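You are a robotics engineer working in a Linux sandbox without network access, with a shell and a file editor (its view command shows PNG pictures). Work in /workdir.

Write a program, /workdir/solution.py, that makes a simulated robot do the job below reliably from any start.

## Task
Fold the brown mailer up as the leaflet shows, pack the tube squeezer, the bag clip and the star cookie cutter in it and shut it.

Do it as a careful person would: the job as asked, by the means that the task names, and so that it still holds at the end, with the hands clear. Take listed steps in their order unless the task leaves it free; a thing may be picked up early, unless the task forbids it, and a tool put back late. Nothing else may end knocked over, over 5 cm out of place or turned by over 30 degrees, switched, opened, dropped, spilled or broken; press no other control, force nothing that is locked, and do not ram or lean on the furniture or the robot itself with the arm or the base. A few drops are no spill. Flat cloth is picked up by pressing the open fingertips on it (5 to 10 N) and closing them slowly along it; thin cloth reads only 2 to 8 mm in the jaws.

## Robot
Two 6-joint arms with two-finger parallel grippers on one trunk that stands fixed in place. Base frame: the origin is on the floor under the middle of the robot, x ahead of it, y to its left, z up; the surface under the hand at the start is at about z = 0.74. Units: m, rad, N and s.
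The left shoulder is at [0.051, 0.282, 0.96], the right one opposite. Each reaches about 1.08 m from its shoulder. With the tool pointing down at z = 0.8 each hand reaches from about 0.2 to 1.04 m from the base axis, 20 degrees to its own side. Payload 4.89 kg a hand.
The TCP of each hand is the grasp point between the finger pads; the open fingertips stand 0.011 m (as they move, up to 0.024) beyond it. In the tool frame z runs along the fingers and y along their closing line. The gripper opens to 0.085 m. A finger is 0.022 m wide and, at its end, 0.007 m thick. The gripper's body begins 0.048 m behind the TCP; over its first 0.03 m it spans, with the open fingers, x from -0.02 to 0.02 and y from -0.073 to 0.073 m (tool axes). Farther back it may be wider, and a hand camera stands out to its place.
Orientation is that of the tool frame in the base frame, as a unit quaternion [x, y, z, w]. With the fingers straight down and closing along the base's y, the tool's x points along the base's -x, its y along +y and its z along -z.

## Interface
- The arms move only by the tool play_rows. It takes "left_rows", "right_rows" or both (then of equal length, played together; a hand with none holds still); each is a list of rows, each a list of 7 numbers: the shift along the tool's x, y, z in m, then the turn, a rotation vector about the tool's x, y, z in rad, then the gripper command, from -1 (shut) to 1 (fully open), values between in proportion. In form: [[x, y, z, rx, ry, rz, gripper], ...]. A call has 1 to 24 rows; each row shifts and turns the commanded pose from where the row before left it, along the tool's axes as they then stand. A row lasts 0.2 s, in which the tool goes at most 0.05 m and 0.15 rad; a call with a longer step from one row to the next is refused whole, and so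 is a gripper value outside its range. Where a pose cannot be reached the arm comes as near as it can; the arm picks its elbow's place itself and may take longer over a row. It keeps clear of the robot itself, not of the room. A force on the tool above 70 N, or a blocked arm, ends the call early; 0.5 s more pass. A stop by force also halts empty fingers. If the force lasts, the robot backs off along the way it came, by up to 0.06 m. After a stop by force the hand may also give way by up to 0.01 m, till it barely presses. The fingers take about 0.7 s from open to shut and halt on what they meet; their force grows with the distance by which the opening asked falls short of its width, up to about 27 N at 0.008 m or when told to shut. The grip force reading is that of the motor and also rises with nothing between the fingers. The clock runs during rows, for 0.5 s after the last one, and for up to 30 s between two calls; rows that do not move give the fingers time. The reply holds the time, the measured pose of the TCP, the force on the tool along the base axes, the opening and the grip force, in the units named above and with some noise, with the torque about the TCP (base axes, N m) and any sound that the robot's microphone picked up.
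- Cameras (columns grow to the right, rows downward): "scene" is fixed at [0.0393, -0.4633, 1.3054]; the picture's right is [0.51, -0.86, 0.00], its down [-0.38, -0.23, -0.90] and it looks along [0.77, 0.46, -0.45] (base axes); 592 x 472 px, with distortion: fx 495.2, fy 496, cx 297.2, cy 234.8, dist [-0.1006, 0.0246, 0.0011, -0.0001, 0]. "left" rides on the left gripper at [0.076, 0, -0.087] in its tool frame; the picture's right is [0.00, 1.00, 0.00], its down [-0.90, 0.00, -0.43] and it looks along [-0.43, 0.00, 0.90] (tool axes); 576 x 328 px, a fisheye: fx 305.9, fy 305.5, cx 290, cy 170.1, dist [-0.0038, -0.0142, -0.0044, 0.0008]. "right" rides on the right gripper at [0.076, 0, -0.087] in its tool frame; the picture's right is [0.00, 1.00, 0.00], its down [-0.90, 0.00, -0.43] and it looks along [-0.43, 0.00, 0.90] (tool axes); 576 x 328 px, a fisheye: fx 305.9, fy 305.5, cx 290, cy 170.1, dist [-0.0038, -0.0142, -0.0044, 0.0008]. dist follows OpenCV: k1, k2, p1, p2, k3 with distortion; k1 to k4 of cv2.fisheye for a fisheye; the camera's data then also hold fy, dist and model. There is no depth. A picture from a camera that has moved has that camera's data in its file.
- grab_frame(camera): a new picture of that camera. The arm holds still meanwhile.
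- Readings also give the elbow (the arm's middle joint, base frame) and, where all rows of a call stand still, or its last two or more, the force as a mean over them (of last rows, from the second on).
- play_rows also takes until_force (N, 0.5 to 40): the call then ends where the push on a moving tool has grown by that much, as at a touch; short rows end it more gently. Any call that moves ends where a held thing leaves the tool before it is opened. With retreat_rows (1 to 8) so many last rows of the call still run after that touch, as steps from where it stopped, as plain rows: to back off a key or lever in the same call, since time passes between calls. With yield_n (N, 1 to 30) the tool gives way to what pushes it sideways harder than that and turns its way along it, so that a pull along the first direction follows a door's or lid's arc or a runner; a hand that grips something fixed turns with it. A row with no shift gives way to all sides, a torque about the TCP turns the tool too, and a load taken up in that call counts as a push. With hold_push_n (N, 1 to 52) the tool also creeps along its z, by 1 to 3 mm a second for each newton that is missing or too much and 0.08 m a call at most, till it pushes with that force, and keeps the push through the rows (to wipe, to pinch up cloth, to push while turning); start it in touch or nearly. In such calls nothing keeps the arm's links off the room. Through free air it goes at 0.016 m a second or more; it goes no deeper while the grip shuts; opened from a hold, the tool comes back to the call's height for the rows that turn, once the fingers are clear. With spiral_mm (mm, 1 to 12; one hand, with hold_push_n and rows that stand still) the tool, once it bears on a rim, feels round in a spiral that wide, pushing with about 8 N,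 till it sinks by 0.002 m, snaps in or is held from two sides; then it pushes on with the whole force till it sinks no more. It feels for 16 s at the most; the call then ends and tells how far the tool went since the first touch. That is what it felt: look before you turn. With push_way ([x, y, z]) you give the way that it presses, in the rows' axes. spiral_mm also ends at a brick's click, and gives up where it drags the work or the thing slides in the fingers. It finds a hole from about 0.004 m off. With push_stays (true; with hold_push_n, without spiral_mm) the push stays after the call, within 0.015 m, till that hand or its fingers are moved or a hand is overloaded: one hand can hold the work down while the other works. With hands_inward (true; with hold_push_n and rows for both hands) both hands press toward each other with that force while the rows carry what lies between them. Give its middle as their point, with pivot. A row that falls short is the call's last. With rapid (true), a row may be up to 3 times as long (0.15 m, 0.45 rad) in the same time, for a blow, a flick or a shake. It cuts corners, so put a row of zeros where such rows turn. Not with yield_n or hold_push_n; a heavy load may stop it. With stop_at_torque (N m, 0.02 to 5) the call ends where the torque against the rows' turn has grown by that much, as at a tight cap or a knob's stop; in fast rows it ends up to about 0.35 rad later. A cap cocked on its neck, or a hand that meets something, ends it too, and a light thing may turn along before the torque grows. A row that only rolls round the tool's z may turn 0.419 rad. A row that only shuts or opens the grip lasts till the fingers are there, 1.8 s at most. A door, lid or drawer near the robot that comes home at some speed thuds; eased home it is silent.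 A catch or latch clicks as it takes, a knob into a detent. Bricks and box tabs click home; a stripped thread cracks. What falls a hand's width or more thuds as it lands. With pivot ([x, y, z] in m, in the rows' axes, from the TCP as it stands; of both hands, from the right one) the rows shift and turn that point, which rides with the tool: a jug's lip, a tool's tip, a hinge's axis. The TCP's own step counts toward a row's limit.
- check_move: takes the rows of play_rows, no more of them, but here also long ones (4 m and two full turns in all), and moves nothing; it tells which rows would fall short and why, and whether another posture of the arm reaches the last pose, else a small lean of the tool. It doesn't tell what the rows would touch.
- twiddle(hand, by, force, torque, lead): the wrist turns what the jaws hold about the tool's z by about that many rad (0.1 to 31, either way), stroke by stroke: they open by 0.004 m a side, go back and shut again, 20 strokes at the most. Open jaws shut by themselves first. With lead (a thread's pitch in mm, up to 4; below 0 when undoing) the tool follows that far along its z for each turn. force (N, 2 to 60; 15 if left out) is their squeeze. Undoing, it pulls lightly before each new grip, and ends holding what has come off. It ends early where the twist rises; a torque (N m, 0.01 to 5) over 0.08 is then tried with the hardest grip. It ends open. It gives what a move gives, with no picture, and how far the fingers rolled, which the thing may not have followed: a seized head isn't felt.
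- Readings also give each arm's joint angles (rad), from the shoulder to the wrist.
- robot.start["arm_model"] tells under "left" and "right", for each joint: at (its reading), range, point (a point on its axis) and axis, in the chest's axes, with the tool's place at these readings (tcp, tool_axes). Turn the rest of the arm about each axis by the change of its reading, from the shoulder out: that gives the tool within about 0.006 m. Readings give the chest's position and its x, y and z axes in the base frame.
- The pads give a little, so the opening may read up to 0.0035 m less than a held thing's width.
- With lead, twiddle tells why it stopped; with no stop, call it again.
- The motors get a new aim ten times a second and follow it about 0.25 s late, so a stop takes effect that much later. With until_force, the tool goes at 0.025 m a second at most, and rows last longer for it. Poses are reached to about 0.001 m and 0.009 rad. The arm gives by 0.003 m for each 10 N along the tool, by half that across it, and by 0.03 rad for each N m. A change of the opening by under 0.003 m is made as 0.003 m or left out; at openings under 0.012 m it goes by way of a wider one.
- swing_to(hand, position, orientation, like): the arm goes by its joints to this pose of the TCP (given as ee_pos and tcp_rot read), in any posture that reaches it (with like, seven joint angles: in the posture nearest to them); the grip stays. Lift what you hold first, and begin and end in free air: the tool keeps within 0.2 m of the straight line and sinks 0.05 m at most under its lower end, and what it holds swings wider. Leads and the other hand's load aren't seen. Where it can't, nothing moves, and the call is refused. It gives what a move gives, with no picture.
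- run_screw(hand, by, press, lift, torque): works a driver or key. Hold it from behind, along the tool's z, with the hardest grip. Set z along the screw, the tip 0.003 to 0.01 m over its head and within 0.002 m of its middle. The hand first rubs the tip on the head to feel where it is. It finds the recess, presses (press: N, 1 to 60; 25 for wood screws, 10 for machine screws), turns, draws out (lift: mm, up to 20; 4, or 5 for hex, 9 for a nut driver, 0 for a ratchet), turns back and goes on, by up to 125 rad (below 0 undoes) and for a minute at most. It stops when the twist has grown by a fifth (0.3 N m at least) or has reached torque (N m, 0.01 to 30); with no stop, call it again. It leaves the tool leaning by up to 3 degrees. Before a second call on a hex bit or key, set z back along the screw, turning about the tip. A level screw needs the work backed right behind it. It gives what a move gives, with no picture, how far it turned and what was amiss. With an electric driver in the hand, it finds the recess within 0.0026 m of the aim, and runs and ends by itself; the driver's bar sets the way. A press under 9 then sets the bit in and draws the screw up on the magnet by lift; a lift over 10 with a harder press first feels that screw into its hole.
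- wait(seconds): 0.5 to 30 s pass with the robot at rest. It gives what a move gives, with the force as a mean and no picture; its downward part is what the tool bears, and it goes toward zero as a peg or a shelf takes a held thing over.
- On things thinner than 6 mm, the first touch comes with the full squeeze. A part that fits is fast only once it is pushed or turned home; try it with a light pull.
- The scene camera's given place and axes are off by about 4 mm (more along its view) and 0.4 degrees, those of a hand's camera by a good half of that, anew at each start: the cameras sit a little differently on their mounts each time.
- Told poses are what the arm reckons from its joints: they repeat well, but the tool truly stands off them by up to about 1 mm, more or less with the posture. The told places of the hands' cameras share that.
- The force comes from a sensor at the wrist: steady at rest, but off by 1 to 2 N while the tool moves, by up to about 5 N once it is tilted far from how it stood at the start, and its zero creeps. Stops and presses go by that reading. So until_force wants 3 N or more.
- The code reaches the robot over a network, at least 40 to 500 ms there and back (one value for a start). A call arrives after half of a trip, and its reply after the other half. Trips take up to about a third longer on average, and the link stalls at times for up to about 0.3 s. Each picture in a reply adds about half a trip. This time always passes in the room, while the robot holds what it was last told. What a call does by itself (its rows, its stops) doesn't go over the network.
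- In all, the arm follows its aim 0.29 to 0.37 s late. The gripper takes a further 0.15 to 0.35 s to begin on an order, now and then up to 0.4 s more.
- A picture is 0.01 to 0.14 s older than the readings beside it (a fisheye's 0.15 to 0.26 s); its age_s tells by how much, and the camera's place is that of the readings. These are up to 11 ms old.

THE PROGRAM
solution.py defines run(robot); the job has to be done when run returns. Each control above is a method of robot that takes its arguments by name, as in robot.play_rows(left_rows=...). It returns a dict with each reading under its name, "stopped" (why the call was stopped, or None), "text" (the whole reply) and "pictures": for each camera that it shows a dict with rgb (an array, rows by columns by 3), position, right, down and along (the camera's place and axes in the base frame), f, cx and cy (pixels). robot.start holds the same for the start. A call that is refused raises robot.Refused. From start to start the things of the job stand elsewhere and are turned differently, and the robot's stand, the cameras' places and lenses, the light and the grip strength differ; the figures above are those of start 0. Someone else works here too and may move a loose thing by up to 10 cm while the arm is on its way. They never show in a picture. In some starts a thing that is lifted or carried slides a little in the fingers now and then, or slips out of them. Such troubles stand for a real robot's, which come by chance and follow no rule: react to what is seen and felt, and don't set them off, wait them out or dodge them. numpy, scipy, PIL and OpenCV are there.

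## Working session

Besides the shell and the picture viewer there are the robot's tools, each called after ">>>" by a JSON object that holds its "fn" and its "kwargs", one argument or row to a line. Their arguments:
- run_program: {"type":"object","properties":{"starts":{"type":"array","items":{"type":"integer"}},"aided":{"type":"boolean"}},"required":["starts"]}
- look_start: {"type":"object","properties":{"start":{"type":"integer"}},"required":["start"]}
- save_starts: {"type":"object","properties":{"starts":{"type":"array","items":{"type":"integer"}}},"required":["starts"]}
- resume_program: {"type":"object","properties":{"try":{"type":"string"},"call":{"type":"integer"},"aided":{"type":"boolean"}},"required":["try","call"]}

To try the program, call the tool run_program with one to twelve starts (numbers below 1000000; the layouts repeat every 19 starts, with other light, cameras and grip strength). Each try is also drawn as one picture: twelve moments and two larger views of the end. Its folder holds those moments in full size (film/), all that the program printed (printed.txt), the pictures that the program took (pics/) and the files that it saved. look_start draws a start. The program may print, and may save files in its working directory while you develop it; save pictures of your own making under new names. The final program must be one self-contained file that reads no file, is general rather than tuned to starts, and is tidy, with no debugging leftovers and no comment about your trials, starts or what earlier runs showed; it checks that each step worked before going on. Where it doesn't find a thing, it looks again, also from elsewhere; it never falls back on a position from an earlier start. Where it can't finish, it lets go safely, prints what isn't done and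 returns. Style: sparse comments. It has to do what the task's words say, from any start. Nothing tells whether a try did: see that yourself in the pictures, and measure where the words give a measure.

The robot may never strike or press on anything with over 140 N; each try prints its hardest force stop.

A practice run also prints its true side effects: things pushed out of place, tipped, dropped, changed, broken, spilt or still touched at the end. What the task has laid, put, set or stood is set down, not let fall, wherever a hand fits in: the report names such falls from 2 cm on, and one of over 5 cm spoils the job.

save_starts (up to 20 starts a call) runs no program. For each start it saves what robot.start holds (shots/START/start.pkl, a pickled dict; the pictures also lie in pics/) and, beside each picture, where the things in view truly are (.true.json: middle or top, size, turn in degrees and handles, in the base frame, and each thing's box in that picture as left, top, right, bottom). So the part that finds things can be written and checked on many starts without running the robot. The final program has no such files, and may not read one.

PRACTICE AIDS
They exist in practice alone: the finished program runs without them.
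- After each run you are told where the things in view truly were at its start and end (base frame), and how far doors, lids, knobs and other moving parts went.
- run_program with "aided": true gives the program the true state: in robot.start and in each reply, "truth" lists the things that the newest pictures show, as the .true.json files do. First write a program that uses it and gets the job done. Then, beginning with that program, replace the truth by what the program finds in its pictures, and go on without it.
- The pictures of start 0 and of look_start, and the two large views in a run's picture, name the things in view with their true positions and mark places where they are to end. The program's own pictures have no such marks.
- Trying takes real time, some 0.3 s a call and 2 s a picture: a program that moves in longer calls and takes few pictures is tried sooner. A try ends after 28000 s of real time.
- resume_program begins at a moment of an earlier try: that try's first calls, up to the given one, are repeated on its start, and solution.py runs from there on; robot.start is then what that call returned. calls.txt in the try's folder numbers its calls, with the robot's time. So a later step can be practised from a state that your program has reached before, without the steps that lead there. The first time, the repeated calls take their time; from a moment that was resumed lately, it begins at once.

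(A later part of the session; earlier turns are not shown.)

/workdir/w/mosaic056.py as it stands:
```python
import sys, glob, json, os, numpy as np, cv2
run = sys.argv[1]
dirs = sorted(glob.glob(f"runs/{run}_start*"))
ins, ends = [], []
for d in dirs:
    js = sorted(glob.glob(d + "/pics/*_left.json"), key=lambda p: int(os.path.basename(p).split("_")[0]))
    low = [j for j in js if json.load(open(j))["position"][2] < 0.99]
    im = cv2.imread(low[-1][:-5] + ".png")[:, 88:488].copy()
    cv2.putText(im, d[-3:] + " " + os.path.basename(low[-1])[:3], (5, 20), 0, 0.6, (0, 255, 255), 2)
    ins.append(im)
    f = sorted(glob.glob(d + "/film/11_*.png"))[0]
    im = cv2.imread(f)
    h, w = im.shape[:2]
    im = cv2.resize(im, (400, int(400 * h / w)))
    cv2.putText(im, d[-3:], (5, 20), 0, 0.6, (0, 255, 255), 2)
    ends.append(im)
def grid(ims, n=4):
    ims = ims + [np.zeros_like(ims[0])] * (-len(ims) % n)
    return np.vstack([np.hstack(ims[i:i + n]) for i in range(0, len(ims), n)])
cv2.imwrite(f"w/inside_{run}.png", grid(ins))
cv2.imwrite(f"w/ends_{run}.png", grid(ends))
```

>>> {"fn": "run_program", "kwargs": {
  "starts": [130,131,132,133,134,135,136,137,138,142]
}}

```text
start 130: the program ran to its end; ended at 1117 s after 421 calls; force stops 0; side effects: none; picture: runs/063_start130/film.png
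truly, at the start (base frame, m): brown mailer middle [0.652, 0.1, 0.741], turned -69.0 degrees; tube squeezer middle [0.598, -0.244, 0.748], turned 96.0 degrees; brown mailer inside top [0.655, 0.101, 0.743], turned -69.0 degrees; bag clip middle [0.532, 0.409, 0.748], turned 154.0 degrees; star cookie cutter middle [0.636, 0.385, 0.748], turned 50.0 degrees; brown mailer right front ear middle [0.615, -0.034, 0.741], turned to -0.0 degrees (shut 90.0, open 0.0); brown mailer left inner wall middle [0.583, 0.281, 0.741], turned to -0.0 degrees (shut 90.0, open 0.0); brown mailer right wall top middle [0.708, -0.05, 0.741], turned to -0.0 degrees (shut 90.0, open 0.0); brown mailer right inner wall middle [0.72, -0.082, 0.741], turned to -0.0 degrees (shut 90.0, open 0.0); brown mailer left wall top middle [0.595, 0.249, 0.741], turned to -0.0 degrees (shut 90.0, open 0.0); brown mailer right outer wall middle [0.696, -0.017, 0.741], turned to -0.0 degrees (shut 90.0, open 0.0); brown mailer left back ear middle [0.688, 0.234, 0.741], turned to 0.0 degrees (shut 90.0, open 0.0); brown mailer front wall middle [0.574, 0.07, 0.741], turned to 0.0 degrees (shut 90.0, open 0.0); brown mailer left lid wing middle [0.768, 0.256, 0.741], turned to 0.0 degrees (shut 90.0, open 0.0); brown mailer left outer wall middle [0.608, 0.217, 0.741], turned to -0.0 degrees (shut 90.0, open 0.0); brown mailer right back ear middle [0.768, 0.023, 0.741], turned to 0.0 degrees (shut 90.0, open 0.0)
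truly, at the end (base frame, m): brown mailer right wall top middle [0.572, 0.036, 0.804], turned to 93.3 degrees (shut 90.0, open 0.0); brown mailer left wall top middle [0.568, 0.216, 0.804], turned to 91.2 degrees (shut 90.0, open 0.0); brown mailer right lid wing middle [0.574, 0.046, 0.779], turned to 94.6 degrees (shut 90.0, open 0.0); brown mailer left lid wing middle [0.569, 0.206, 0.779], turned to 95.8 degrees (shut 90.0, open 0.0); brown mailer right outer wall middle [0.573, 0.033, 0.773], turned to 89.6 degrees (shut 90.0, open 0.0); brown mailer right inner wall middle [0.572, 0.04, 0.773], turned to 86.1 degrees (shut 90.0, open 0.0); brown mailer left outer wall middle [0.567, 0.22, 0.773], turned to 89.6 degrees (shut 90.0, open 0.0); brown mailer left inner wall middle [0.568, 0.212, 0.774], turned to 88.1 degrees (shut 90.0, open 0.0); brown mailer lid middle [0.57, 0.126, 0.802], turned to 91.5 degrees (shut 90.0, open 0.0); brown mailer back wall middle [0.621, 0.127, 0.773], turned to 91.1 degrees (shut 90.0, open 0.0); brown mailer front wall middle [0.518, 0.125, 0.773], turned to 89.3 degrees (shut 90.0, open 0.0)
truly, parts that move: brown mailer right front ear turns from 90 (shut) to 0 (open) degrees: -0 at the start, -23.5 to 158.1 on the way, 89.6 at the end; brown mailer left inner wall turns from 90 (shut) to 0 (open) degrees: -0 at the start, -0 to 120.4 on the way, 88.1 at the end; brown mailer right wall top turns from 90 (shut) to 0 (open) degrees: -0 at the start, -0 to 94.9 on the way, 93.3 at the end; brown mailer right inner wall turns from 90 (shut) to 0 (open) degrees: -0 at the start, -0 to 123.9 on the way, 86.1 at the end; brown mailer left wall top turns from 90 (shut) to 0 (open) degrees: -0 at the start, -0 to 92.3 on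 the way, 91.2 at the end; brown mailer right outer wall turns from 90 (shut) to 0 (open) degrees: -0 at the start, -0 to 90.5 on the way, 89.6 at the end; brown mailer left back ear turns from 90 (shut) to 0 (open) degrees: 0 at the start, -27.2 to 150.1 on the way, 89.5 at the end; brown mailer front wall turns from 90 (shut) to 0 (open) degrees: 0 at the start, 0 to 144.9 on the way, 89.3 at the end

start 131: the program ran to its end; ended at 1062 s after 424 calls; force stops 0; side effects: none; picture: runs/063_start131/film.png
truly, at the start (base frame, m): brown mailer middle [0.657, 0.11, 0.741], turned -62.0 degrees; tube squeezer middle [0.621, -0.108, 0.748], turned 29.0 degrees; brown mailer inside top [0.661, 0.112, 0.743], turned -62.0 degrees; bag clip middle [0.657, 0.408, 0.748], turned -126.0 degrees; star cookie cutter middle [0.509, 0.404, 0.748], turned 161.0 degrees; brown mailer left inner wall middle [0.565, 0.281, 0.741], turned to -0.0 degrees (shut 90.0, open 0.0); brown mailer left wall top middle [0.581, 0.251, 0.741], turned to -0.0 degrees (shut 90.0, open 0.0); brown mailer right front ear middle [0.639, -0.027, 0.741], turned to -0.0 degrees (shut 90.0, open 0.0); brown mailer left outer wall middle [0.598, 0.22, 0.741], turned to -0.0 degrees (shut 90.0, open 0.0); brown mailer left back ear middle [0.676, 0.248, 0.741], turned to 0.0 degrees (shut 90.0, open 0.0); brown mailer front wall middle [0.584, 0.071, 0.741], turned to 0.0 degrees (shut 90.0, open 0.0); brown mailer right wall top middle [0.733, -0.03, 0.741], turned to -0.0 degrees (shut 90.0, open 0.0); brown mailer left front ear middle [0.532, 0.171, 0.741], turned to -0.0 degrees (shut 90.0, open 0.0); brown mailer right outer wall middle [0.717, 0.0, 0.741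], turned to -0.0 degrees (shut 90.0, open 0.0); brown mailer right inner wall middle [0.749, -0.06, 0.741], turned to -0.0 degrees (shut 90.0, open 0.0); brown mailer left lid wing middle [0.752, 0.281, 0.741], turned to 0.0 degrees (shut 90.0, open 0.0)
truly, at the end (base frame, m): brown mailer left wall top middle [0.518, 0.213, 0.804], turned to 90.6 degrees (shut 90.0, open 0.0); brown mailer right wall top middle [0.515, 0.033, 0.804], turned to 93.5 degrees (shut 90.0, open 0.0); brown mailer left lid wing middle [0.52, 0.203, 0.779], turned to 94.0 degrees (shut 90.0, open 0.0); brown mailer right lid wing middle [0.517, 0.043, 0.779], turned to 94.0 degrees (shut 90.0, open 0.0); brown mailer left outer wall middle [0.518, 0.217, 0.773], turned to 89.6 degrees (shut 90.0, open 0.0); brown mailer left inner wall middle [0.518, 0.21, 0.774], turned to 88.7 degrees (shut 90.0, open 0.0); brown mailer right outer wall middle [0.515, 0.03, 0.773], turned to 89.6 degrees (shut 90.0, open 0.0); brown mailer right inner wall middle [0.515, 0.037, 0.773], turned to 85.9 degrees (shut 90.0, open 0.0); brown mailer lid middle [0.517, 0.123, 0.802], turned to 91.5 degrees (shut 90.0, open 0.0); brown mailer back wall middle [0.568, 0.122, 0.773], turned to 91.1 degrees (shut 90.0, open 0.0); brown mailer front wall middle [0.465, 0.124, 0.773], turned to 89.2 degrees (shut 90.0, open 0.0)
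truly, parts that move: brown mailer left inner wall turns from 90 (shut) to 0 (open) degrees: -0 at the start, -0 to 120.6 on the way, 88.7 at the end; brown mailer left wall top turns from 90 (shut) to 0 (open) degrees: -0 at the start, -0 to 91.6 on the way, 90.6 at the end; brown mailer right front ear turns from 90 (shut) to 0 (open) degrees: -0 at the start, -23.8 to 150.6 on the way, 89.4 at the end; brown mailer left outer wall turns from 90 (shut) to 0 (open) degrees: -0 at the start, -0 to 90.4 on the way, 89.6 at the end; brown mailer left back ear turns from 90 (shut) to 0 (open) degrees: 0 at the start, -27.9 to 149.3 on the way, 89.5 at the end; brown mailer front wall turns from 90 (shut) to 0 (open) degrees: 0 at the start, 0 to 145 on the way, 89.2 at the end; brown mailer right wall top turns from 90 (shut) to 0 (open) degrees: -0 at the start, -0 to 94.7 on the way, 93.5 at the end; brown mailer left front ear turns from 90 (shut) to 0 (open) degrees: -0 at the start, -23.8 to 152.9 on the way, 89.4 at the end

start 132: the program ran to its end; ended at 993 s after 433 calls; force stops 0; side effects: none; picture: runs/063_start132/film.png
truly, at the start (base frame, m): brown mailer middle [0.735, 0.143, 0.741], turned 49.0 degrees; tube squeezer middle [0.71, -0.164, 0.748], turned 0.0 degrees; brown mailer inside top [0.732, 0.145, 0.743], turned 49.0 degrees; bag clip middle [0.721, 0.436, 0.748], turned -168.0 degrees; star cookie cutter middle [0.764, 0.368, 0.748], turned 7.0 degrees; brown mailer tuck flap middle [0.551, 0.3, 0.741], turned to -0.0 degrees (shut 90.0, open 0.0); brown mailer right lid wing middle [0.679, 0.329, 0.741], turned to 0.0 degrees (shut 90.0, open 0.0); brown mailer lid middle [0.61, 0.25, 0.741], turned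 to -0.0 degrees (shut 90.0, open 0.0); brown mailer left inner wall middle [0.609, -0.004, 0.741], turned to -0.0 degrees (shut 90.0, open 0.0); brown mailer right back ear middle [0.746, 0.281, 0.741], turned to 0.0 degrees (shut 90.0, open 0.0); brown mailer left wall top middle [0.631, 0.021, 0.741], turned to -0.0 degrees (shut 90.0, open 0.0); brown mailer back wall middle [0.672, 0.197, 0.741], turned to -0.0 degrees (shut 90.0, open 0.0); brown mailer left lid wing middle [0.542, 0.17, 0.741], turned to 0.0 degrees (shut 90.0, open 0.0); brown mailer left outer wall middle [0.653, 0.048, 0.741], turned to -0.0 degrees (shut 90.0, open 0.0); brown mailer left front ear middle [0.723, 0.004, 0.741], turned to -0.0 degrees (shut 90.0, open 0.0); brown mailer left back ear middle [0.6, 0.11, 0.741], turned to 0.0 degrees (shut 90.0, open 0.0)
truly, at the end (base frame, m): brown mailer left wall top middle [0.615, 0.213, 0.804], turned to 92.5 degrees (shut 90.0, open 0.0); brown mailer right wall top middle [0.616, 0.033, 0.804], turned to 93.7 degrees (shut 90.0, open 0.0); brown mailer left lid wing middle [0.616, 0.203, 0.779], turned to 94.7 degrees (shut 90.0, open 0.0); brown mailer right lid wing middle [0.618, 0.042, 0.779], turned to 93.6 degrees (shut 90.0, open 0.0); brown mailer left outer wall middle [0.615, 0.216, 0.773], turned to 89.6 degrees (shut 90.0, open 0.0); brown mailer right outer wall middle [0.616, 0.029, 0.773], turned to 89.6 degrees (shut 90.0, open 0.0); brown mailer left inner wall middle [0.615, 0.209, 0.774], turned to 86.8 degrees (shut 90.0, open 0.0); brown mailer right inner wall middle [0.616, 0.036, 0.773], turned to 85.7 degrees (shut 90.0, open 0.0); brown mailer lid middle [0.616, 0.123, 0.802], turned to 91.5 degrees (shut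 90.0, open 0.0); brown mailer back wall middle [0.666, 0.123, 0.773], turned to 91.1 degrees (shut 90.0, open 0.0); brown mailer front wall middle [0.564, 0.122, 0.773], turned to 89.2 degrees (shut 90.0, open 0.0); leaflet middle [1.038, -0.161, 0.873], turned -102.0 degrees
truly, parts that move: brown mailer tuck flap turns from 90 (shut) to 0 (open) degrees: -0 at the start, -0 to 114 on the way, 88.1 at the end; brown mailer right lid wing turns from 90 (shut) to 0 (open) degrees: 0 at the start, 0 to 159.8 on the way, 93.6 at the end; brown mailer lid turns from 90 (shut) to 0 (open) degrees: -0 at the start, -76.3 to 91.5 on the way, 91.5 at the end; brown mailer left inner wall turns from 90 (shut) to 0 (open) degrees: -0 at the start, -0 to 120.9 on the way, 86.8 at the end; brown mailer right back ear turns from 90 (shut) to 0 (open) degrees: 0 at the start, -27.9 to 149.9 on the way, 89.5 at the end; brown mailer left wall top turns from 90 (shut) to 0 (open) degrees: -0 at the start, -0 to 94.9 on the way, 92.5 at the end; brown mailer back wall turns from 90 (shut) to 0 (open) degrees: -0 at the start, -0 to 146.8 on the way, 91.1 at the end; brown mailer left lid wing turns from 90 (shut) to 0 (open) degrees: 0 at the start, -0.2 to 161.3 on the way, 94.7 at the end

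start 133: the program ran to its end; ended at 1117 s after 471 calls; force stops 0; side effects: none; picture: runs/063_start133/film.png
truly, at the start (base frame, m): brown mailer middle [0.743, -0.037, 0.741], turned -118.0 degrees; tube squeezer middle [0.766, -0.257, 0.748], turned -93.0 degrees; brown mailer inside top [0.746, -0.039, 0.743], turned -118.0 degrees; bag clip middle [0.793, 0.292, 0.748], turned -39.0 degrees; star cookie cutter middle [0.709, 0.412, 0.748], turned -161.0 degrees; brown mailer right inner wall middle [0.651, -0.207, 0.741], turned to -0.0 degrees (shut 90.0, open 0.0); brown mailer right wall top middle [0.667, -0.177, 0.741], turned to -0.0 degrees (shut 90.0, open 0.0); brown mailer right outer wall middle [0.683, -0.147, 0.741], turned to -0.0 degrees (shut 90.0, open 0.0); brown mailer right front ear middle [0.618, -0.097, 0.741], turned to -0.0 degrees (shut 90.0, open 0.0); brown mailer right back ear middle [0.761, -0.174, 0.741], turned to 0.0 degrees (shut 90.0, open 0.0); brown mailer front wall middle [0.67, 0.003, 0.741], turned to 0.0 degrees (shut 90.0, open 0.0); brown mailer right lid wing middle [0.837, -0.207, 0.741], turned to 0.0 degrees (shut 90.0, open 0.0); brown mailer back wall middle [0.816, -0.076, 0.741], turned to -0.0 degrees (shut 90.0, open 0.0); brown mailer lid middle [0.887, -0.115, 0.741], turned to -0.0 degrees (shut 90.0, open 0.0); brown mailer left front ear middle [0.724, 0.101, 0.741], turned to -0.0 degrees (shut 90.0, open 0.0); brown mailer left inner wall middle [0.835, 0.134, 0.741], turned to -0.0 degrees (shut 90.0, open 0.0)
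truly, at the end (base frame, m): brown mailer right wall top middle [0.669, 0.021, 0.804], turned to 93.7 degrees (shut 90.0, open 0.0); brown mailer left wall top middle [0.669, 0.202, 0.805], turned to 88.3 degrees (shut 90.0, open 0.0); brown mailer right lid wing middle [0.671, 0.031, 0.779], turned to 93.6 degrees (shut 90.0, open 0.0); brown mailer left lid wing middle [0.671, 0.192, 0.779], turned to 94.7 degrees (shut 90.0, open 0.0); brown mailer right outer wall middle [0.669, 0.018, 0.773], turned to 89.6 degrees (shut 90.0, open 0.0); brown mailer left outer wall middle [0.669, 0.205, 0.773], turned to 89.6 degrees (shut 90.0, open 0.0); brown mailer right inner wall middle [0.669, 0.025, 0.773], turned to 85.7 degrees (shut 90.0, open 0.0); brown mailer left inner wall middle [0.669, 0.198, 0.774], turned to 91.0 degrees (shut 90.0, open 0.0); brown mailer lid middle [0.67, 0.111, 0.802], turned to 91.5 degrees (shut 90.0, open 0.0); brown mailer back wall middle [0.72, 0.111, 0.773], turned to 91.1 degrees (shut 90.0, open 0.0); brown mailer front wall middle [0.617, 0.111, 0.773], turned to 89.3 degrees (shut 90.0, open 0.0)
truly, parts that move: brown mailer right inner wall turns from 90 (shut) to 0 (open) degrees: -0 at the start, -0.1 to 122.3 on the way, 85.7 at the end; brown mailer right wall top turns from 90 (shut) to 0 (open) degrees: -0 at the start, -0 to 94.9 on the way, 93.7 at the end; brown mailer right outer wall turns from 90 (shut) to 0 (open) degrees: -0 at the start, -0.1 to 90.5 on the way, 89.6 at the end; brown mailer right front ear turns from 90 (shut) to 0 (open) degrees: -0 at the start, -21 to 150.3 on the way, 89.4 at the end; brown mailer right back ear turns from 90 (shut) to 0 (open) degrees: 0 at the start, -25.1 to 149.7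 on the way, 89.5 at the end; brown mailer front wall turns from 90 (shut) to 0 (open) degrees: 0 at the start, 0 to 144 on the way, 89.3 at the end; brown mailer right lid wing turns from 90 (shut) to 0 (open) degrees: 0 at the start, 0 to 159.7 on the way, 93.6 at the end; brown mailer back wall turns from 90 (shut) to 0 (open) degrees: -0 at the start, -0 to 145.5 on the way, 91.1 at the end

start 134: the program ran to its end; ended at 934 s after 413 calls; force stops 0; side effects: none; picture: runs/063_start134/film.png
truly, at the start (base frame, m): brown mailer middle [0.62, -0.101, 0.741], turned 35.0 degrees; tube squeezer middle [0.498, -0.389, 0.748], turned -64.0 degrees; brown mailer inside top [0.617, -0.098, 0.743], turned 35.0 degrees; bag clip middle [0.554, 0.353, 0.748], turned 174.0 degrees; star cookie cutter middle [0.583, 0.205, 0.748], turned -36.0 degrees; brown mailer tuck flap middle [0.481, 0.097, 0.741], turned to -0.0 degrees (shut 90.0, open 0.0); brown mailer right lid wing middle [0.611, 0.094, 0.741], turned to 0.0 degrees (shut 90.0, open 0.0); brown mailer left outer wall middle [0.517, -0.173, 0.741], turned to -0.0 degrees (shut 90.0, open 0.0); brown mailer left wall top middle [0.489, -0.193, 0.741], turned to -0.0 degrees (shut 90.0, open 0.0); brown mailer left front ear middle [0.574, -0.232, 0.741], turned to -0.0 degrees (shut 90.0, open 0.0); brown mailer left inner wall middle [0.461, -0.212, 0.741], turned to -0.0 degrees (shut 90.0, open 0.0); brown mailer lid middle [0.525, 0.034, 0.741], turned to -0.0 degrees (shut 90.0, open 0.0); brown mailer left back ear middle [0.481, -0.099, 0.741], turned to 0.0 degrees (shut 90.0, open 0.0); brown mailer front wall middle [0.667, -0.169, 0.741], turned to 0.0 degrees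 (shut 90.0, open 0.0); brown mailer right back ear middle [0.665, 0.03, 0.741], turned to 0.0 degrees (shut 90.0, open 0.0); brown mailer back wall middle [0.572, -0.033, 0.741], turned to -0.0 degrees (shut 90.0, open 0.0)
truly, at the end (base frame, m): brown mailer left wall top middle [0.515, 0.21, 0.805], turned to 84.4 degrees (shut 90.0, open 0.0); brown mailer right wall top middle [0.513, 0.03, 0.804], turned to 93.8 degrees (shut 90.0, open 0.0); brown mailer left lid wing middle [0.516, 0.2, 0.779], turned to 94.5 degrees (shut 90.0, open 0.0); brown mailer right lid wing middle [0.515, 0.04, 0.779], turned to 94.7 degrees (shut 90.0, open 0.0); brown mailer left outer wall middle [0.515, 0.214, 0.773], turned to 89.6 degrees (shut 90.0, open 0.0); brown mailer left inner wall middle [0.515, 0.206, 0.775], turned to 94.9 degrees (shut 90.0, open 0.0); brown mailer right outer wall middle [0.513, 0.026, 0.773], turned to 89.6 degrees (shut 90.0, open 0.0); brown mailer right inner wall middle [0.513, 0.034, 0.773], turned to 85.6 degrees (shut 90.0, open 0.0); brown mailer lid middle [0.514, 0.12, 0.802], turned to 91.5 degrees (shut 90.0, open 0.0); brown mailer back wall middle [0.565, 0.119, 0.773], turned to 91.1 degrees (shut 90.0, open 0.0); brown mailer front wall middle [0.462, 0.121, 0.773], turned to 89.2 degrees (shut 90.0, open 0.0)
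truly, parts that move: brown mailer tuck flap turns from 90 (shut) to 0 (open) degrees: -0 at the start, -0.2 to 112.3 on the way, 88.1 at the end; brown mailer right lid wing turns from 90 (shut) to 0 (open) degrees: 0 at the start, 0 to 161.4 on the way, 94.7 at the end; brown mailer left outer wall turns from 90 (shut) to 0 (open) degrees: -0 at the start, -0 to 90.4 on the way, 89.6 at the end; brown mailer left wall top turns from 90 (shut) to 0 (open) degrees: -0 at the start, -0 to 85.2 on the way, 84.4 at the end; brown mailer left front ear turns from 90 (shut) to 0 (open) degrees: -0 at the start, -26.6 to 155.5 on the way, 89.4 at the end; brown mailer left inner wall turns from 90 (shut) to 0 (open) degrees: -0 at the start, -0 to 122.5 on the way, 94.9 at the end; brown mailer lid turns from 90 (shut) to 0 (open) degrees: -0 at the start, -74 to 91.5 on the way, 91.5 at the end; brown mailer left back ear turns from 90 (shut) to 0 (open) degrees: 0 at the start, -25.9 to 149.9 on the way, 89.5 at the end

start 135: the program ran to its end; ended at 984 s after 419 calls; force stops 0; side effects: none; picture: runs/063_start135/film.png
truly, at the start (base frame, m): brown mailer middle [0.468, 0.055, 0.741], turned -83.0 degrees; tube squeezer middle [0.561, -0.269, 0.748], turned -170.0 degrees; brown mailer inside top [0.472, 0.055, 0.743], turned -83.0 degrees; bag clip middle [0.688, 0.27, 0.748], turned -71.0 degrees; star cookie cutter middle [0.464, 0.381, 0.748], turned -159.0 degrees; brown mailer right back ear middle [0.562, -0.047, 0.741], turned to 0.0 degrees (shut 90.0, open 0.0); brown mailer right wall top middle [0.487, -0.104, 0.741], turned to -0.0 degrees (shut 90.0, open 0.0); brown mailer right outer wall middle [0.483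, -0.07, 0.741], turned to -0.0 degrees (shut 90.0, open 0.0); brown mailer right inner wall middle [0.491, -0.138, 0.741], turned to -0.0 degrees (shut 90.0, open 0.0); brown mailer right lid wing middle [0.644, -0.03, 0.741], turned to 0.0 degrees (shut 90.0, open 0.0); brown mailer left lid wing middle [0.618, 0.179, 0.741], turned to 0.0 degrees (shut 90.0, open 0.0); brown mailer back wall middle [0.55, 0.065, 0.741], turned to -0.0 degrees (shut 90.0, open 0.0); brown mailer right front ear middle [0.401, -0.067, 0.741], turned to -0.0 degrees (shut 90.0, open 0.0); brown mailer left back ear middle [0.535, 0.176, 0.741], turned to 0.0 degrees (shut 90.0, open 0.0); brown mailer lid middle [0.631, 0.075, 0.741], turned to -0.0 degrees (shut 90.0, open 0.0); brown mailer left inner wall middle [0.444, 0.247, 0.741], turned to -0.0 degrees (shut 90.0, open 0.0)
truly, at the end (base frame, m): brown mailer left wall top middle [0.486, 0.212, 0.805], turned to 89.1 degrees (shut 90.0, open 0.0); brown mailer right wall top middle [0.487, 0.032, 0.804], turned to 92.9 degrees (shut 90.0, open 0.0); brown mailer left lid wing middle [0.488, 0.202, 0.779], turned to 95.6 degrees (shut 90.0, open 0.0); brown mailer right lid wing middle [0.489, 0.041, 0.779], turned to 93.8 degrees (shut 90.0, open 0.0); brown mailer left outer wall middle [0.486, 0.215, 0.773], turned to 89.6 degrees (shut 90.0, open 0.0); brown mailer left inner wall middle [0.486, 0.208, 0.774], turned to 90.3 degrees (shut 90.0, open 0.0); brown mailer right outer wall middle [0.487, 0.028, 0.773], turned to 89.6 degrees (shut 90.0, open 0.0); brown mailer right inner wall middle [0.487, 0.035, 0.774], turned to 86.4 degrees (shut 90.0, open 0.0); brown mailer lid middle [0.487, 0.122, 0.802], turned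 to 91.5 degrees (shut 90.0, open 0.0); brown mailer back wall middle [0.537, 0.122, 0.773], turned to 91.1 degrees (shut 90.0, open 0.0); brown mailer front wall middle [0.435, 0.121, 0.773], turned to 89.2 degrees (shut 90.0, open 0.0); leaflet middle [0.885, -0.195, 0.873], turned -95.0 degrees
truly, parts that move: brown mailer right back ear turns from 90 (shut) to 0 (open) degrees: 0 at the start, -27.9 to 149.3 on the way, 89.5 at the end; brown mailer right wall top turns from 90 (shut) to 0 (open) degrees: -0 at the start, -0.1 to 94.4 on the way, 92.9 at the end; brown mailer right outer wall turns from 90 (shut) to 0 (open) degrees: -0 at the start, -0.1 to 90.5 on the way, 89.6 at the end; brown mailer right inner wall turns from 90 (shut) to 0 (open) degrees: -0 at the start, -0 to 123.6 on the way, 86.4 at the end; brown mailer right lid wing turns from 90 (shut) to 0 (open) degrees: 0 at the start, 0 to 160.2 on the way, 93.8 at the end; brown mailer left lid wing turns from 90 (shut) to 0 (open) degrees: 0 at the start, -0.1 to 162.5 on the way, 95.6 at the end; brown mailer back wall turns from 90 (shut) to 0 (open) degrees: -0 at the start, -0 to 146.6 on the way, 91.1 at the end; brown mailer right front ear turns from 90 (shut) to 0 (open) degrees: -0 at the start, -26.1 to 150.8 on the way, 89.4 at the end

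start 136: the program ran to its end; ended at 989 s after 420 calls; force stops 0; side effects: none; picture: runs/063_start136/film.png
truly, at the start (base frame, m): brown mailer middle [0.754, 0.107, 0.741], turned -109.0 degrees; tube squeezer middle [0.659, -0.201, 0.748], turned 51.0 degrees; brown mailer inside top [0.757, 0.106, 0.743], turned -109.0 degrees; bag clip middle [0.699, 0.361, 0.748], turned 95.0 degrees; star cookie cutter middle [0.581, 0.178, 0.748], turned 116.0 degrees; brown mailer right inner wall middle [0.69, -0.076, 0.741], turned to -0.0 degrees (shut 90.0, open 0.0); brown mailer right front ear middle [0.64, 0.028, 0.741], turned to -0.0 degrees (shut 90.0, open 0.0); brown mailer right wall top middle [0.701, -0.044, 0.741], turned to -0.0 degrees (shut 90.0, open 0.0); brown mailer left front ear middle [0.714, 0.24, 0.741], turned to -0.0 degrees (shut 90.0, open 0.0); brown mailer right outer wall middle [0.713, -0.011, 0.741], turned to -0.0 degrees (shut 90.0, open 0.0); brown mailer front wall middle [0.676, 0.134, 0.741], turned to 0.0 degrees (shut 90.0, open 0.0); brown mailer right back ear middle [0.794, -0.026, 0.741], turned to 0.0 degrees (shut 90.0, open 0.0); brown mailer left outer wall middle [0.795, 0.225, 0.741], turned to -0.0 degrees (shut 90.0, open 0.0); brown mailer left wall top middle [0.806, 0.258, 0.741], turned to -0.0 degrees (shut 90.0, open 0.0); brown mailer left inner wall middle [0.817, 0.29, 0.741], turned to -0.0 degrees (shut 90.0, open 0.0); brown mailer right lid wing middle [0.874, -0.046, 0.741], turned to 0.0 degrees (shut 90.0, open 0.0)
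truly, at the end (base frame, m): brown mailer right wall top middle [0.623, 0.035, 0.804], turned to 93.0 degrees (shut 90.0, open 0.0); brown mailer left wall top middle [0.62, 0.215, 0.805], turned to 90.4 degrees (shut 90.0, open 0.0); brown mailer left lid wing middle [0.621, 0.205, 0.779], turned to 94.5 degrees (shut 90.0, open 0.0); brown mailer right lid wing middle [0.625, 0.045, 0.779], turned to 95.4 degrees (shut 90.0, open 0.0); brown mailer right outer wall middle [0.623, 0.031, 0.773], turned to 89.6 degrees (shut 90.0, open 0.0); brown mailer left outer wall middle [0.62, 0.218, 0.773], turned to 89.6 degrees (shut 90.0, open 0.0); brown mailer left inner wall middle [0.62, 0.211, 0.774], turned to 89.0 degrees (shut 90.0, open 0.0); brown mailer right inner wall middle [0.623, 0.038, 0.773], turned to 86.4 degrees (shut 90.0, open 0.0); brown mailer lid middle [0.622, 0.125, 0.802], turned to 91.5 degrees (shut 90.0, open 0.0); brown mailer back wall middle [0.672, 0.126, 0.773], turned to 91.1 degrees (shut 90.0, open 0.0); brown mailer front wall middle [0.57, 0.124, 0.773], turned to 89.3 degrees (shut 90.0, open 0.0)
truly, parts that move: brown mailer right inner wall turns from 90 (shut) to 0 (open) degrees: -0 at the start, -0 to 120.2 on the way, 86.4 at the end; brown mailer right front ear turns from 90 (shut) to 0 (open) degrees: -0 at the start, -23.3 to 157.1 on the way, 89.6 at the end; brown mailer right wall top turns from 90 (shut) to 0 (open) degrees: -0 at the start, -0.2 to 94.9 on the way, 93 at the end; brown mailer left front ear turns from 90 (shut) to 0 (open) degrees: -0 at the start, -23.3 to 151.4 on the way, 89.4 at the end; brown mailer right outer wall turns from 90 (shut) to 0 (open) degrees: -0 at the start, -0 to 90.4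 on the way, 89.6 at the end; brown mailer front wall turns from 90 (shut) to 0 (open) degrees: 0 at the start, 0 to 144.9 on the way, 89.3 at the end; brown mailer right back ear turns from 90 (shut) to 0 (open) degrees: 0 at the start, -27.9 to 150.4 on the way, 89.5 at the end; brown mailer left outer wall turns from 90 (shut) to 0 (open) degrees: -0 at the start, -0 to 90.4 on the way, 89.6 at the end

start 137: the program ran to its end; ended at 1026 s after 437 calls; force stops 0; side effects: none; picture: runs/063_start137/film.png
truly, at the start (base frame, m): brown mailer middle [0.616, -0.037, 0.741], turned -101.0 degrees; tube squeezer middle [0.724, -0.266, 0.748], turned 28.0 degrees; brown mailer inside top [0.62, -0.038, 0.743], turned -101.0 degrees; bag clip middle [0.76, 0.167, 0.748], turned 44.0 degrees; star cookie cutter middle [0.602, 0.307, 0.748], turned 109.0 degrees; brown mailer right inner wall middle [0.58, -0.228, 0.741], turned to -0.0 degrees (shut 90.0, open 0.0); brown mailer right wall top middle [0.586, -0.194, 0.741], turned to -0.0 degrees (shut 90.0, open 0.0); brown mailer right outer wall middle [0.593, -0.16, 0.741], turned to -0.0 degrees (shut 90.0, open 0.0); brown mailer right back ear middle [0.675, -0.163, 0.741], turned to 0.0 degrees (shut 90.0, open 0.0); brown mailer right front ear middle [0.515, -0.133, 0.741], turned to -0.0 degrees (shut 90.0, open 0.0); brown mailer right lid wing middle [0.758, -0.172, 0.741], turned to 0.0 degrees (shut 90.0, open 0.0); brown mailer left inner wall middle [0.653, 0.153, 0.741], turned to -0.0 degrees (shut 90.0, open 0.0); brown mailer back wall middle [0.698, -0.053, 0.741], turned to -0.0 degrees (shut 90.0, open 0.0); brown mailer left front ear middle [0.558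, 0.088, 0.741], turned to -0.0 degrees (shut 90.0, open 0.0); brown mailer left wall top middle [0.647, 0.119, 0.741], turned to -0.0 degrees (shut 90.0, open 0.0); brown mailer front wall middle [0.535, -0.022, 0.741], turned to 0.0 degrees (shut 90.0, open 0.0)
truly, at the end (base frame, m): brown mailer left wall top middle [0.574, 0.214, 0.804], turned to 92.7 degrees (shut 90.0, open 0.0); brown mailer right wall top middle [0.572, 0.034, 0.804], turned to 93.4 degrees (shut 90.0, open 0.0); brown mailer left lid wing middle [0.575, 0.204, 0.779], turned to 94.9 degrees (shut 90.0, open 0.0); brown mailer right lid wing middle [0.573, 0.043, 0.779], turned to 94.1 degrees (shut 90.0, open 0.0); brown mailer left outer wall middle [0.574, 0.217, 0.773], turned to 89.6 degrees (shut 90.0, open 0.0); brown mailer left inner wall middle [0.574, 0.21, 0.774], turned to 86.6 degrees (shut 90.0, open 0.0); brown mailer right outer wall middle [0.571, 0.03, 0.773], turned to 89.6 degrees (shut 90.0, open 0.0); brown mailer right inner wall middle [0.572, 0.037, 0.773], turned to 85.9 degrees (shut 90.0, open 0.0); brown mailer lid middle [0.573, 0.124, 0.802], turned to 91.5 degrees (shut 90.0, open 0.0); brown mailer back wall middle [0.624, 0.123, 0.773], turned to 91.1 degrees (shut 90.0, open 0.0); brown mailer front wall middle [0.521, 0.124, 0.773], turned to 89.3 degrees (shut 90.0, open 0.0); leaflet middle [0.985, -0.178, 0.873], turned -104.0 degrees
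truly, parts that move: brown mailer right inner wall turns from 90 (shut) to 0 (open) degrees: -0 at the start, -0 to 118.1 on the way, 85.9 at the end; brown mailer right wall top turns from 90 (shut) to 0 (open) degrees: -0 at the start, -0.3 to 94.9 on the way, 93.4 at the end; brown mailer right outer wall turns from 90 (shut) to 0 (open) degrees: -0 at the start, -0 to 90.4 on the way, 89.6 at the end; brown mailer right back ear turns from 90 (shut) to 0 (open) degrees: 0 at the start, -28.2 to 150.8 on the way, 89.5 at the end; brown mailer right front ear turns from 90 (shut) to 0 (open) degrees: -0 at the start, -23.8 to 153.8 on the way, 89.4 at the end; brown mailer right lid wing turns from 90 (shut) to 0 (open) degrees: 0 at the start, 0 to 160.5 on the way, 94.1 at the end; brown mailer left inner wall turns from 90 (shut) to 0 (open) degrees: -0 at the start, -0 to 120.4 on the way, 86.6 at the end; brown mailer back wall turns from 90 (shut) to 0 (open) degrees: -0 at the start, -0 to 147.2 on the way, 91.1 at the end

start 138: the program ran to its end; ended at 1118 s after 441 calls; force stops 0; side effects: none; picture: runs/063_start138/film.png
truly, at the start (base frame, m): brown mailer middle [0.494, 0.082, 0.741], turned -110.0 degrees; tube squeezer middle [0.51, -0.353, 0.748], turned -133.0 degrees; brown mailer inside top [0.498, 0.081, 0.743], turned -110.0 degrees; bag clip middle [0.578, 0.367, 0.748], turned -178.0 degrees; star cookie cutter middle [0.771, 0.164, 0.748], turned 139.0 degrees; brown mailer left inner wall middle [0.561, 0.264, 0.741], turned to -0.0 degrees (shut 90.0, open 0.0); brown mailer left wall top middle [0.55, 0.232, 0.741], turned to -0.0 degrees (shut 90.0, open 0.0); brown mailer left back ear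 middle [0.61, 0.16, 0.741], turned to 0.0 degrees (shut 90.0, open 0.0); brown mailer left outer wall middle [0.538, 0.2, 0.741], turned to -0.0 degrees (shut 90.0, open 0.0); brown mailer right back ear middle [0.532, -0.051, 0.741], turned to 0.0 degrees (shut 90.0, open 0.0); brown mailer right inner wall middle [0.428, -0.1, 0.741], turned to -0.0 degrees (shut 90.0, open 0.0); brown mailer right lid wing middle [0.612, -0.073, 0.741], turned to 0.0 degrees (shut 90.0, open 0.0); brown mailer right wall top middle [0.439, -0.068, 0.741], turned to -0.0 degrees (shut 90.0, open 0.0); brown mailer left lid wing middle [0.685, 0.124, 0.741], turned to 0.0 degrees (shut 90.0, open 0.0); brown mailer right outer wall middle [0.451, -0.035, 0.741], turned to -0.0 degrees (shut 90.0, open 0.0); brown mailer left front ear middle [0.457, 0.216, 0.741], turned to -0.0 degrees (shut 90.0, open 0.0)
truly, at the end (base frame, m): brown mailer left wall top middle [0.492, 0.215, 0.804], turned to 90.6 degrees (shut 90.0, open 0.0); brown mailer right wall top middle [0.489, 0.034, 0.804], turned to 93.4 degrees (shut 90.0, open 0.0); brown mailer left lid wing middle [0.494, 0.205, 0.779], turned to 94.0 degrees (shut 90.0, open 0.0); brown mailer right lid wing middle [0.491, 0.045, 0.779], turned to 95.6 degrees (shut 90.0, open 0.0); brown mailer left outer wall middle [0.492, 0.218, 0.773], turned to 89.6 degrees (shut 90.0, open 0.0); brown mailer left inner wall middle [0.492, 0.211, 0.774], turned to 88.7 degrees (shut 90.0, open 0.0); brown mailer right outer wall middle [0.489, 0.031, 0.773], turned to 89.6 degrees (shut 90.0, open 0.0); brown mailer right inner wall middle [0.489, 0.038, 0.773], turned to 86.0 degrees (shut 90.0, open 0.0); brown mailer lid middle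 [0.491, 0.125, 0.802], turned to 91.5 degrees (shut 90.0, open 0.0); brown mailer back wall middle [0.541, 0.124, 0.773], turned to 91.1 degrees (shut 90.0, open 0.0); brown mailer front wall middle [0.439, 0.126, 0.773], turned to 89.3 degrees (shut 90.0, open 0.0); leaflet middle [0.811, -0.285, 0.873], turned -100.0 degrees
truly, parts that move: brown mailer left inner wall turns from 90 (shut) to 0 (open) degrees: -0 at the start, -0 to 121.4 on the way, 88.7 at the end; brown mailer left wall top turns from 90 (shut) to 0 (open) degrees: -0 at the start, -0 to 91.6 on the way, 90.6 at the end; brown mailer left back ear turns from 90 (shut) to 0 (open) degrees: 0 at the start, -27.9 to 148.8 on the way, 89.5 at the end; brown mailer left outer wall turns from 90 (shut) to 0 (open) degrees: -0 at the start, -0 to 90.4 on the way, 89.6 at the end; brown mailer right back ear turns from 90 (shut) to 0 (open) degrees: 0 at the start, -27.9 to 150.2 on the way, 89.5 at the end; brown mailer right inner wall turns from 90 (shut) to 0 (open) degrees: -0 at the start, -0 to 122.5 on the way, 86 at the end; brown mailer right lid wing turns from 90 (shut) to 0 (open) degrees: 0 at the start, 0 to 161.8 on the way, 95.6 at the end; brown mailer right wall top turns from 90 (shut) to 0 (open) degrees: -0 at the start, -0.2 to 94.9 on the way, 93.4 at the end

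start 142: the program ran to its end; ended at 994 s after 434 calls; force stops 0; side effects: none; picture: runs/063_start142/film.png
truly, at the start (base frame, m): brown mailer middle [0.701, 0.119, 0.741], turned 143.0 degrees; tube squeezer middle [0.616, -0.274, 0.748], turned 8.0 degrees; brown mailer inside top [0.699, 0.116, 0.743], turned 143.0 degrees; bag clip middle [0.861, 0.299, 0.748], turned -26.0 degrees; star cookie cutter middle [0.541, 0.358, 0.748], turned -160.0 degrees; brown mailer right front ear middle [0.661, 0.252, 0.741], turned to -0.0 degrees (shut 90.0, open 0.0); brown mailer tuck flap middle [0.554, -0.073, 0.741], turned to -0.0 degrees (shut 90.0, open 0.0); brown mailer right inner wall middle [0.547, 0.237, 0.741], turned to -0.0 degrees (shut 90.0, open 0.0); brown mailer right wall top middle [0.574, 0.216, 0.741], turned to -0.0 degrees (shut 90.0, open 0.0); brown mailer lid middle [0.601, -0.012, 0.741], turned to -0.0 degrees (shut 90.0, open 0.0); brown mailer right outer wall middle [0.601, 0.195, 0.741], turned to -0.0 degrees (shut 90.0, open 0.0); brown mailer left lid wing middle [0.685, -0.075, 0.741], turned to 0.0 degrees (shut 90.0, open 0.0); brown mailer right lid wing middle [0.518, 0.052, 0.741], turned to 0.0 degrees (shut 90.0, open 0.0); brown mailer front wall middle [0.751, 0.185, 0.741], turned to 0.0 degrees (shut 90.0, open 0.0); brown mailer back wall middle [0.651, 0.053, 0.741], turned to -0.0 degrees (shut 90.0, open 0.0); brown mailer left back ear middle [0.741, -0.014, 0.741], turned to 0.0 degrees (shut 90.0, open 0.0)
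truly, at the end (base frame, m): brown mailer right wall top middle [0.523, 0.034, 0.804], turned to 93.7 degrees (shut 90.0, open 0.0); brown mailer left wall top middle [0.521, 0.214, 0.805], turned to 89.5 degrees (shut 90.0, open 0.0); brown mailer right lid wing middle [0.525, 0.044, 0.779], turned to 94.8 degrees (shut 90.0, open 0.0); brown mailer left lid wing middle [0.523, 0.204, 0.779], turned to 93.9 degrees (shut 90.0, open 0.0); brown mailer right outer wall middle [0.524, 0.031, 0.773], turned to 89.6 degrees (shut 90.0, open 0.0); brown mailer left outer wall middle [0.521, 0.218, 0.773], turned to 89.6 degrees (shut 90.0, open 0.0); brown mailer right inner wall middle [0.523, 0.038, 0.773], turned to 85.7 degrees (shut 90.0, open 0.0); brown mailer left inner wall middle [0.521, 0.21, 0.774], turned to 89.8 degrees (shut 90.0, open 0.0); brown mailer lid middle [0.523, 0.124, 0.802], turned to 91.5 degrees (shut 90.0, open 0.0); brown mailer back wall middle [0.573, 0.125, 0.773], turned to 91.1 degrees (shut 90.0, open 0.0); brown mailer front wall middle [0.471, 0.123, 0.773], turned to 89.3 degrees (shut 90.0, open 0.0)
truly, parts that move: brown mailer right front ear turns from 90 (shut) to 0 (open) degrees: -0 at the start, -22.4 to 157.8 on the way, 89.5 at the end; brown mailer tuck flap turns from 90 (shut) to 0 (open) degrees: -0 at the start, -0 to 116.6 on the way, 88.1 at the end; brown mailer right inner wall turns from 90 (shut) to 0 (open) degrees: -0 at the start, -0 to 112.6 on the way, 85.7 at the end; brown mailer right wall top turns from 90 (shut) to 0 (open) degrees: -0 at the start, -0.1 to 94.3 on the way, 93.7 at the end; brown mailer lid turns from 90 (shut) to 0 (open) degrees: -0 at the start, -76.1 to 91.5 on the way,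 91.5 at the end; brown mailer right outer wall turns from 90 (shut) to 0 (open) degrees: -0 at the start, -0.1 to 90.4 on the way, 89.6 at the end; brown mailer left lid wing turns from 90 (shut) to 0 (open) degrees: 0 at the start, -0.4 to 160.7 on the way, 93.9 at the end; brown mailer right lid wing turns from 90 (shut) to 0 (open) degrees: 0 at the start, 0 to 161.8 on the way, 94.8 at the end
```

```bash
cd /workdir && python3 w/mosaic056.py 063; for d in runs/063_start*; do echo -n "$(cat $d/printed.txt)"; done; python3 - <<'E'
import cv2, numpy as np
a=cv2.imread('/workdir/w/inside_063.png'); b=cv2.imread('/workdir/w/ends_063.png')
cv2.imwrite('/workdir/w/both_063.png', cv2.resize(np.vstack([a,b]),None,fx=.7,fy=.7,interpolation=cv2.INTER_AREA))
E
for s in 130 131 132 133 134 135 136 137 138 142; do f=runs/063_start$s/calls.txt; echo "$s: $(awk '$4=="wait"{printf "%s ", $1}' $f)"; done; md5sum solution.py old/final_c.py
```

```text
130: 92 97 121 126 135 161 166 184 189 209 215 259 265 295 311 395 407 415 
131: 104 109 132 137 146 172 177 196 201 219 225 265 271 299 315 398 410 418 
132: 100 105 129 134 143 169 174 193 198 218 224 271 277 307 323 407 419 427 
133: 111 116 140 145 154 181 186 205 210 230 236 281 287 344 361 445 457 465 
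134: 92 97 120 125 134 160 165 183 188 206 212 256 262 286 302 387 399 407 
135: 94 99 121 126 135 161 166 185 190 208 214 258 264 295 311 393 405 413 
136: 96 101 127 132 141 167 172 191 196 215 221 264 270 295 311 394 406 414 
137: 106 111 136 141 150 176 181 200 205 226 232 275 281 311 327 410 423 431 
138: 102 107 132 137 146 172 177 196 201 222 228 272 278 305 320 415 427 435 
142: 106 111 135 140 149 175 180 199 204 224 230 274 280 310 326 408 420 428 
8f2254c01e54293476ba30ad58dc6c87  solution.py
8f2254c01e54293476ba30ad58dc6c87  old/final_c.py
```

View /workdir/w/both_063.png

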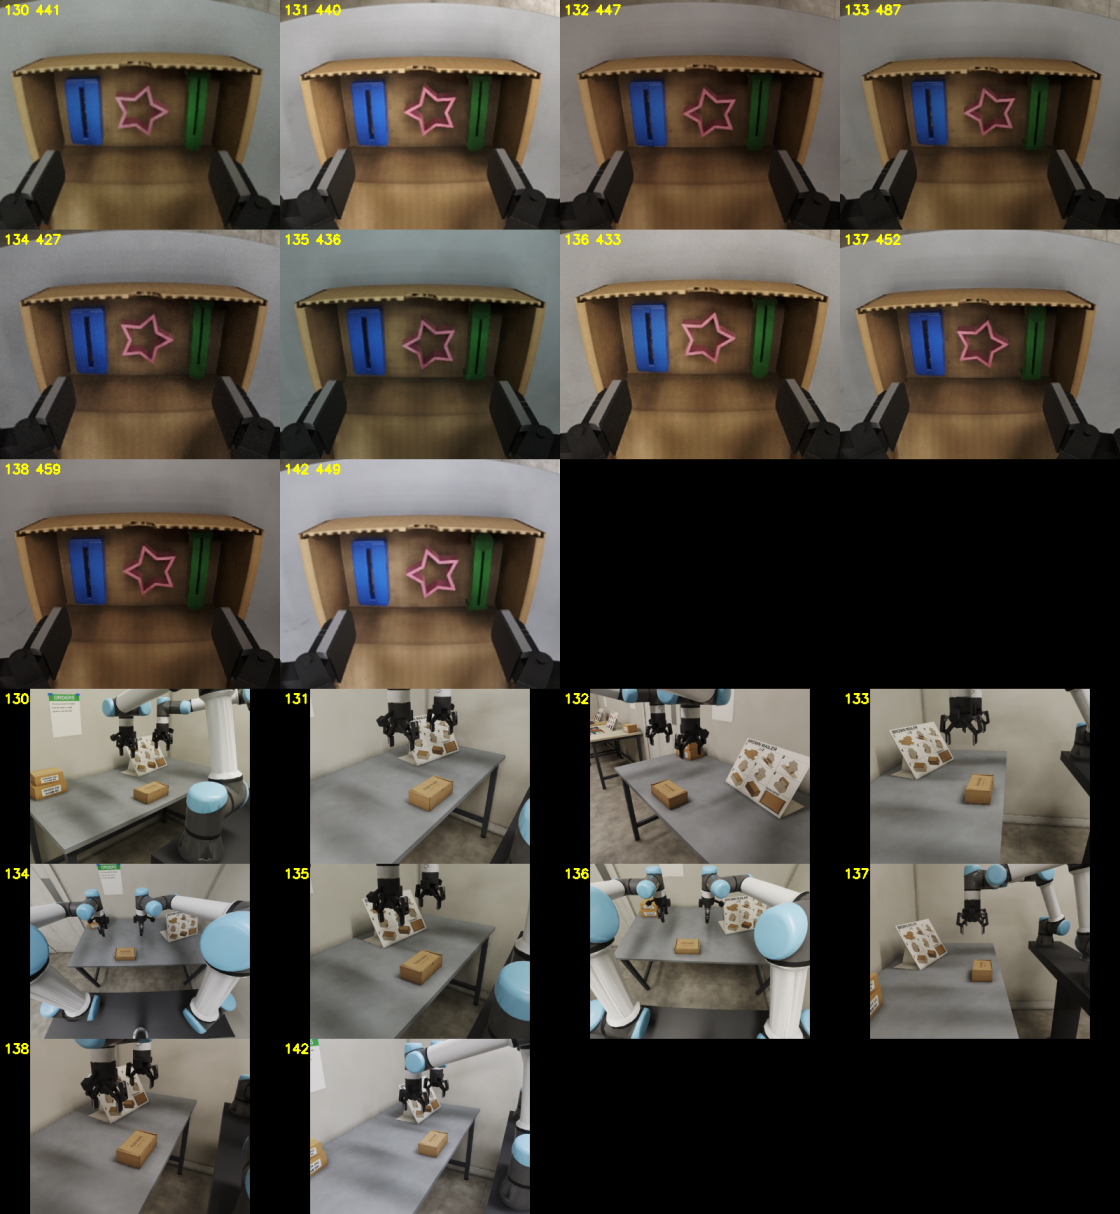

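```bash
cd /workdir && awk 'NR>=287&&NR<=345{printf "%s:%s:%s ", $1, $2, substr($4,1,1)}' runs/063_start133/calls.txt; echo; echo; awk 'NR>=277&&NR<=308{printf "%s:%s:%s ", $1, $2, substr($4,1,1)}' runs/063_start132/calls.txt; echo; echo; awk 'NR>=320&&NR<=415{printf "%s", substr($4,1,1)}' runs/063_start138/calls.txt; echo;  awk 'NR>=311&&NR<=395{printf "%s", substr($4,1,1)}' runs/063_start130/calls.txt; echo; ls runs/063_start133/pics/*.png | xargs -n1 basename | awk -F_ '$1>290&&$1<365' | tr '\n' ' '; echo; ls runs/063_start138/pics/*.png | xargs -n1 basename | awk -F_ '$1>335&&$1<465' | tr '\n' ' '
```

```text
287:702.4:w 288:704.7:p 289:706.4:p 290:709.0:p 291:709.2:g 292:714.7:p 293:716.3:p 294:723.1:p 295:724.2:p 296:726.2:p 297:729.0:p 298:731.0:p 299:733.1:p 300:734.8:p 301:736.4:p 302:738.1:p 303:739.7:p 304:741.4:p 305:743.2:p 306:744.2:p 307:745.9:p 308:747.5:p 309:749.2:p 310:750.9:p 311:753.9:p 312:755.8:p 313:761.1:p 314:761.2:g 315:763.1:p 316:764.8:p 317:766.5:p 318:767.9:p 319:774.5:p 320:780.2:p 321:781.3:p 322:782.9:p 323:784.8:p 324:786.9:p 325:788.5:p 326:790.2:p 327:791.9:p 328:793.5:p 329:795.2:p 330:796.8:p 331:798.5:p 332:800.1:p 333:801.8:p 334:804.8:p 335:806.7:p 336:811.7:p 337:811.9:g 338:813.9:p 339:815.6:p 340:817.3:p 341:818.7:p 342:823.4:p 343:828.5:p 344:834.1:w 345:836.8:p 

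277:645.0:w 278:647.2:p 279:648.9:p 280:651.7:p 281:651.9:g 282:657.9:p 283:659.5:p 284:666.2:p 285:669.0:p 286:670.9:p 287:672.7:p 288:674.4:p 289:676.0:p 290:677.6:p 291:679.2:p 292:680.9:p 293:682.5:p 294:684.1:p 295:685.8:p 296:687.4:p 297:690.2:p 298:692.0:p 299:697.0:p 300:697.2:g 301:699.0:p 302:700.7:p 303:702.3:p 304:703.7:p 305:708.1:p 306:713.1:p 307:718.8:w 308:721.4:p 

wppppggpggpgpppppgppppgpppppgpggpgppppgppppgpppppgpggpgppppppgpggpgppppgppppgpggppgggppppppgpppw
wppppggpggppgpppppgppppgpppppgpggpgppppgppppgpppppgpggpgppppgppppgpggppgggppppppgpppw
303_left.png 308_left.png 309_right.png 316_right.png 338_right.png 363_right.png 
349_right.png 360_left.png 361_right.png 368_left.png 376_left.png 377_right.png 379_left.png 380_right.png 382_right.png 389_right.png 394_right.png 400_right.png 402_left.png 403_right.png 406_left.png 411_left.png 416_left.png 422_left.png 424_left.png 425_right.png 428_left.png 435_left.png 437_left.png 438_right.png 440_left.png 445_left.png 450_left.png 453_left.png 454_right.png 457_left.png 458_left.png 459_left.png 
```

```bash
cd /workdir && python3 - <<'E'
import cv2, numpy as np
fs=[f'runs/063_start133/pics/{n}.png' for n in ('316_right','338_right','363_right')]+[f'runs/063_start138/pics/{n}.png' for n in ('422_left','428_left','435_left','440_left','445_left','450_left')]
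ims=[]
for f in fs:
    im=cv2.resize(cv2.imread(f),(432,246)); cv2.putText(im,f[14:17]+' '+f.split('/')[-1][:-4],(5,18),0,.55,(0,255,255),2); ims.append(im)
cv2.imwrite('w/extra.png',np.vstack([np.hstack(ims[i:i+3]) for i in (0,3,6)]))
E
```

```text
(no output)
```

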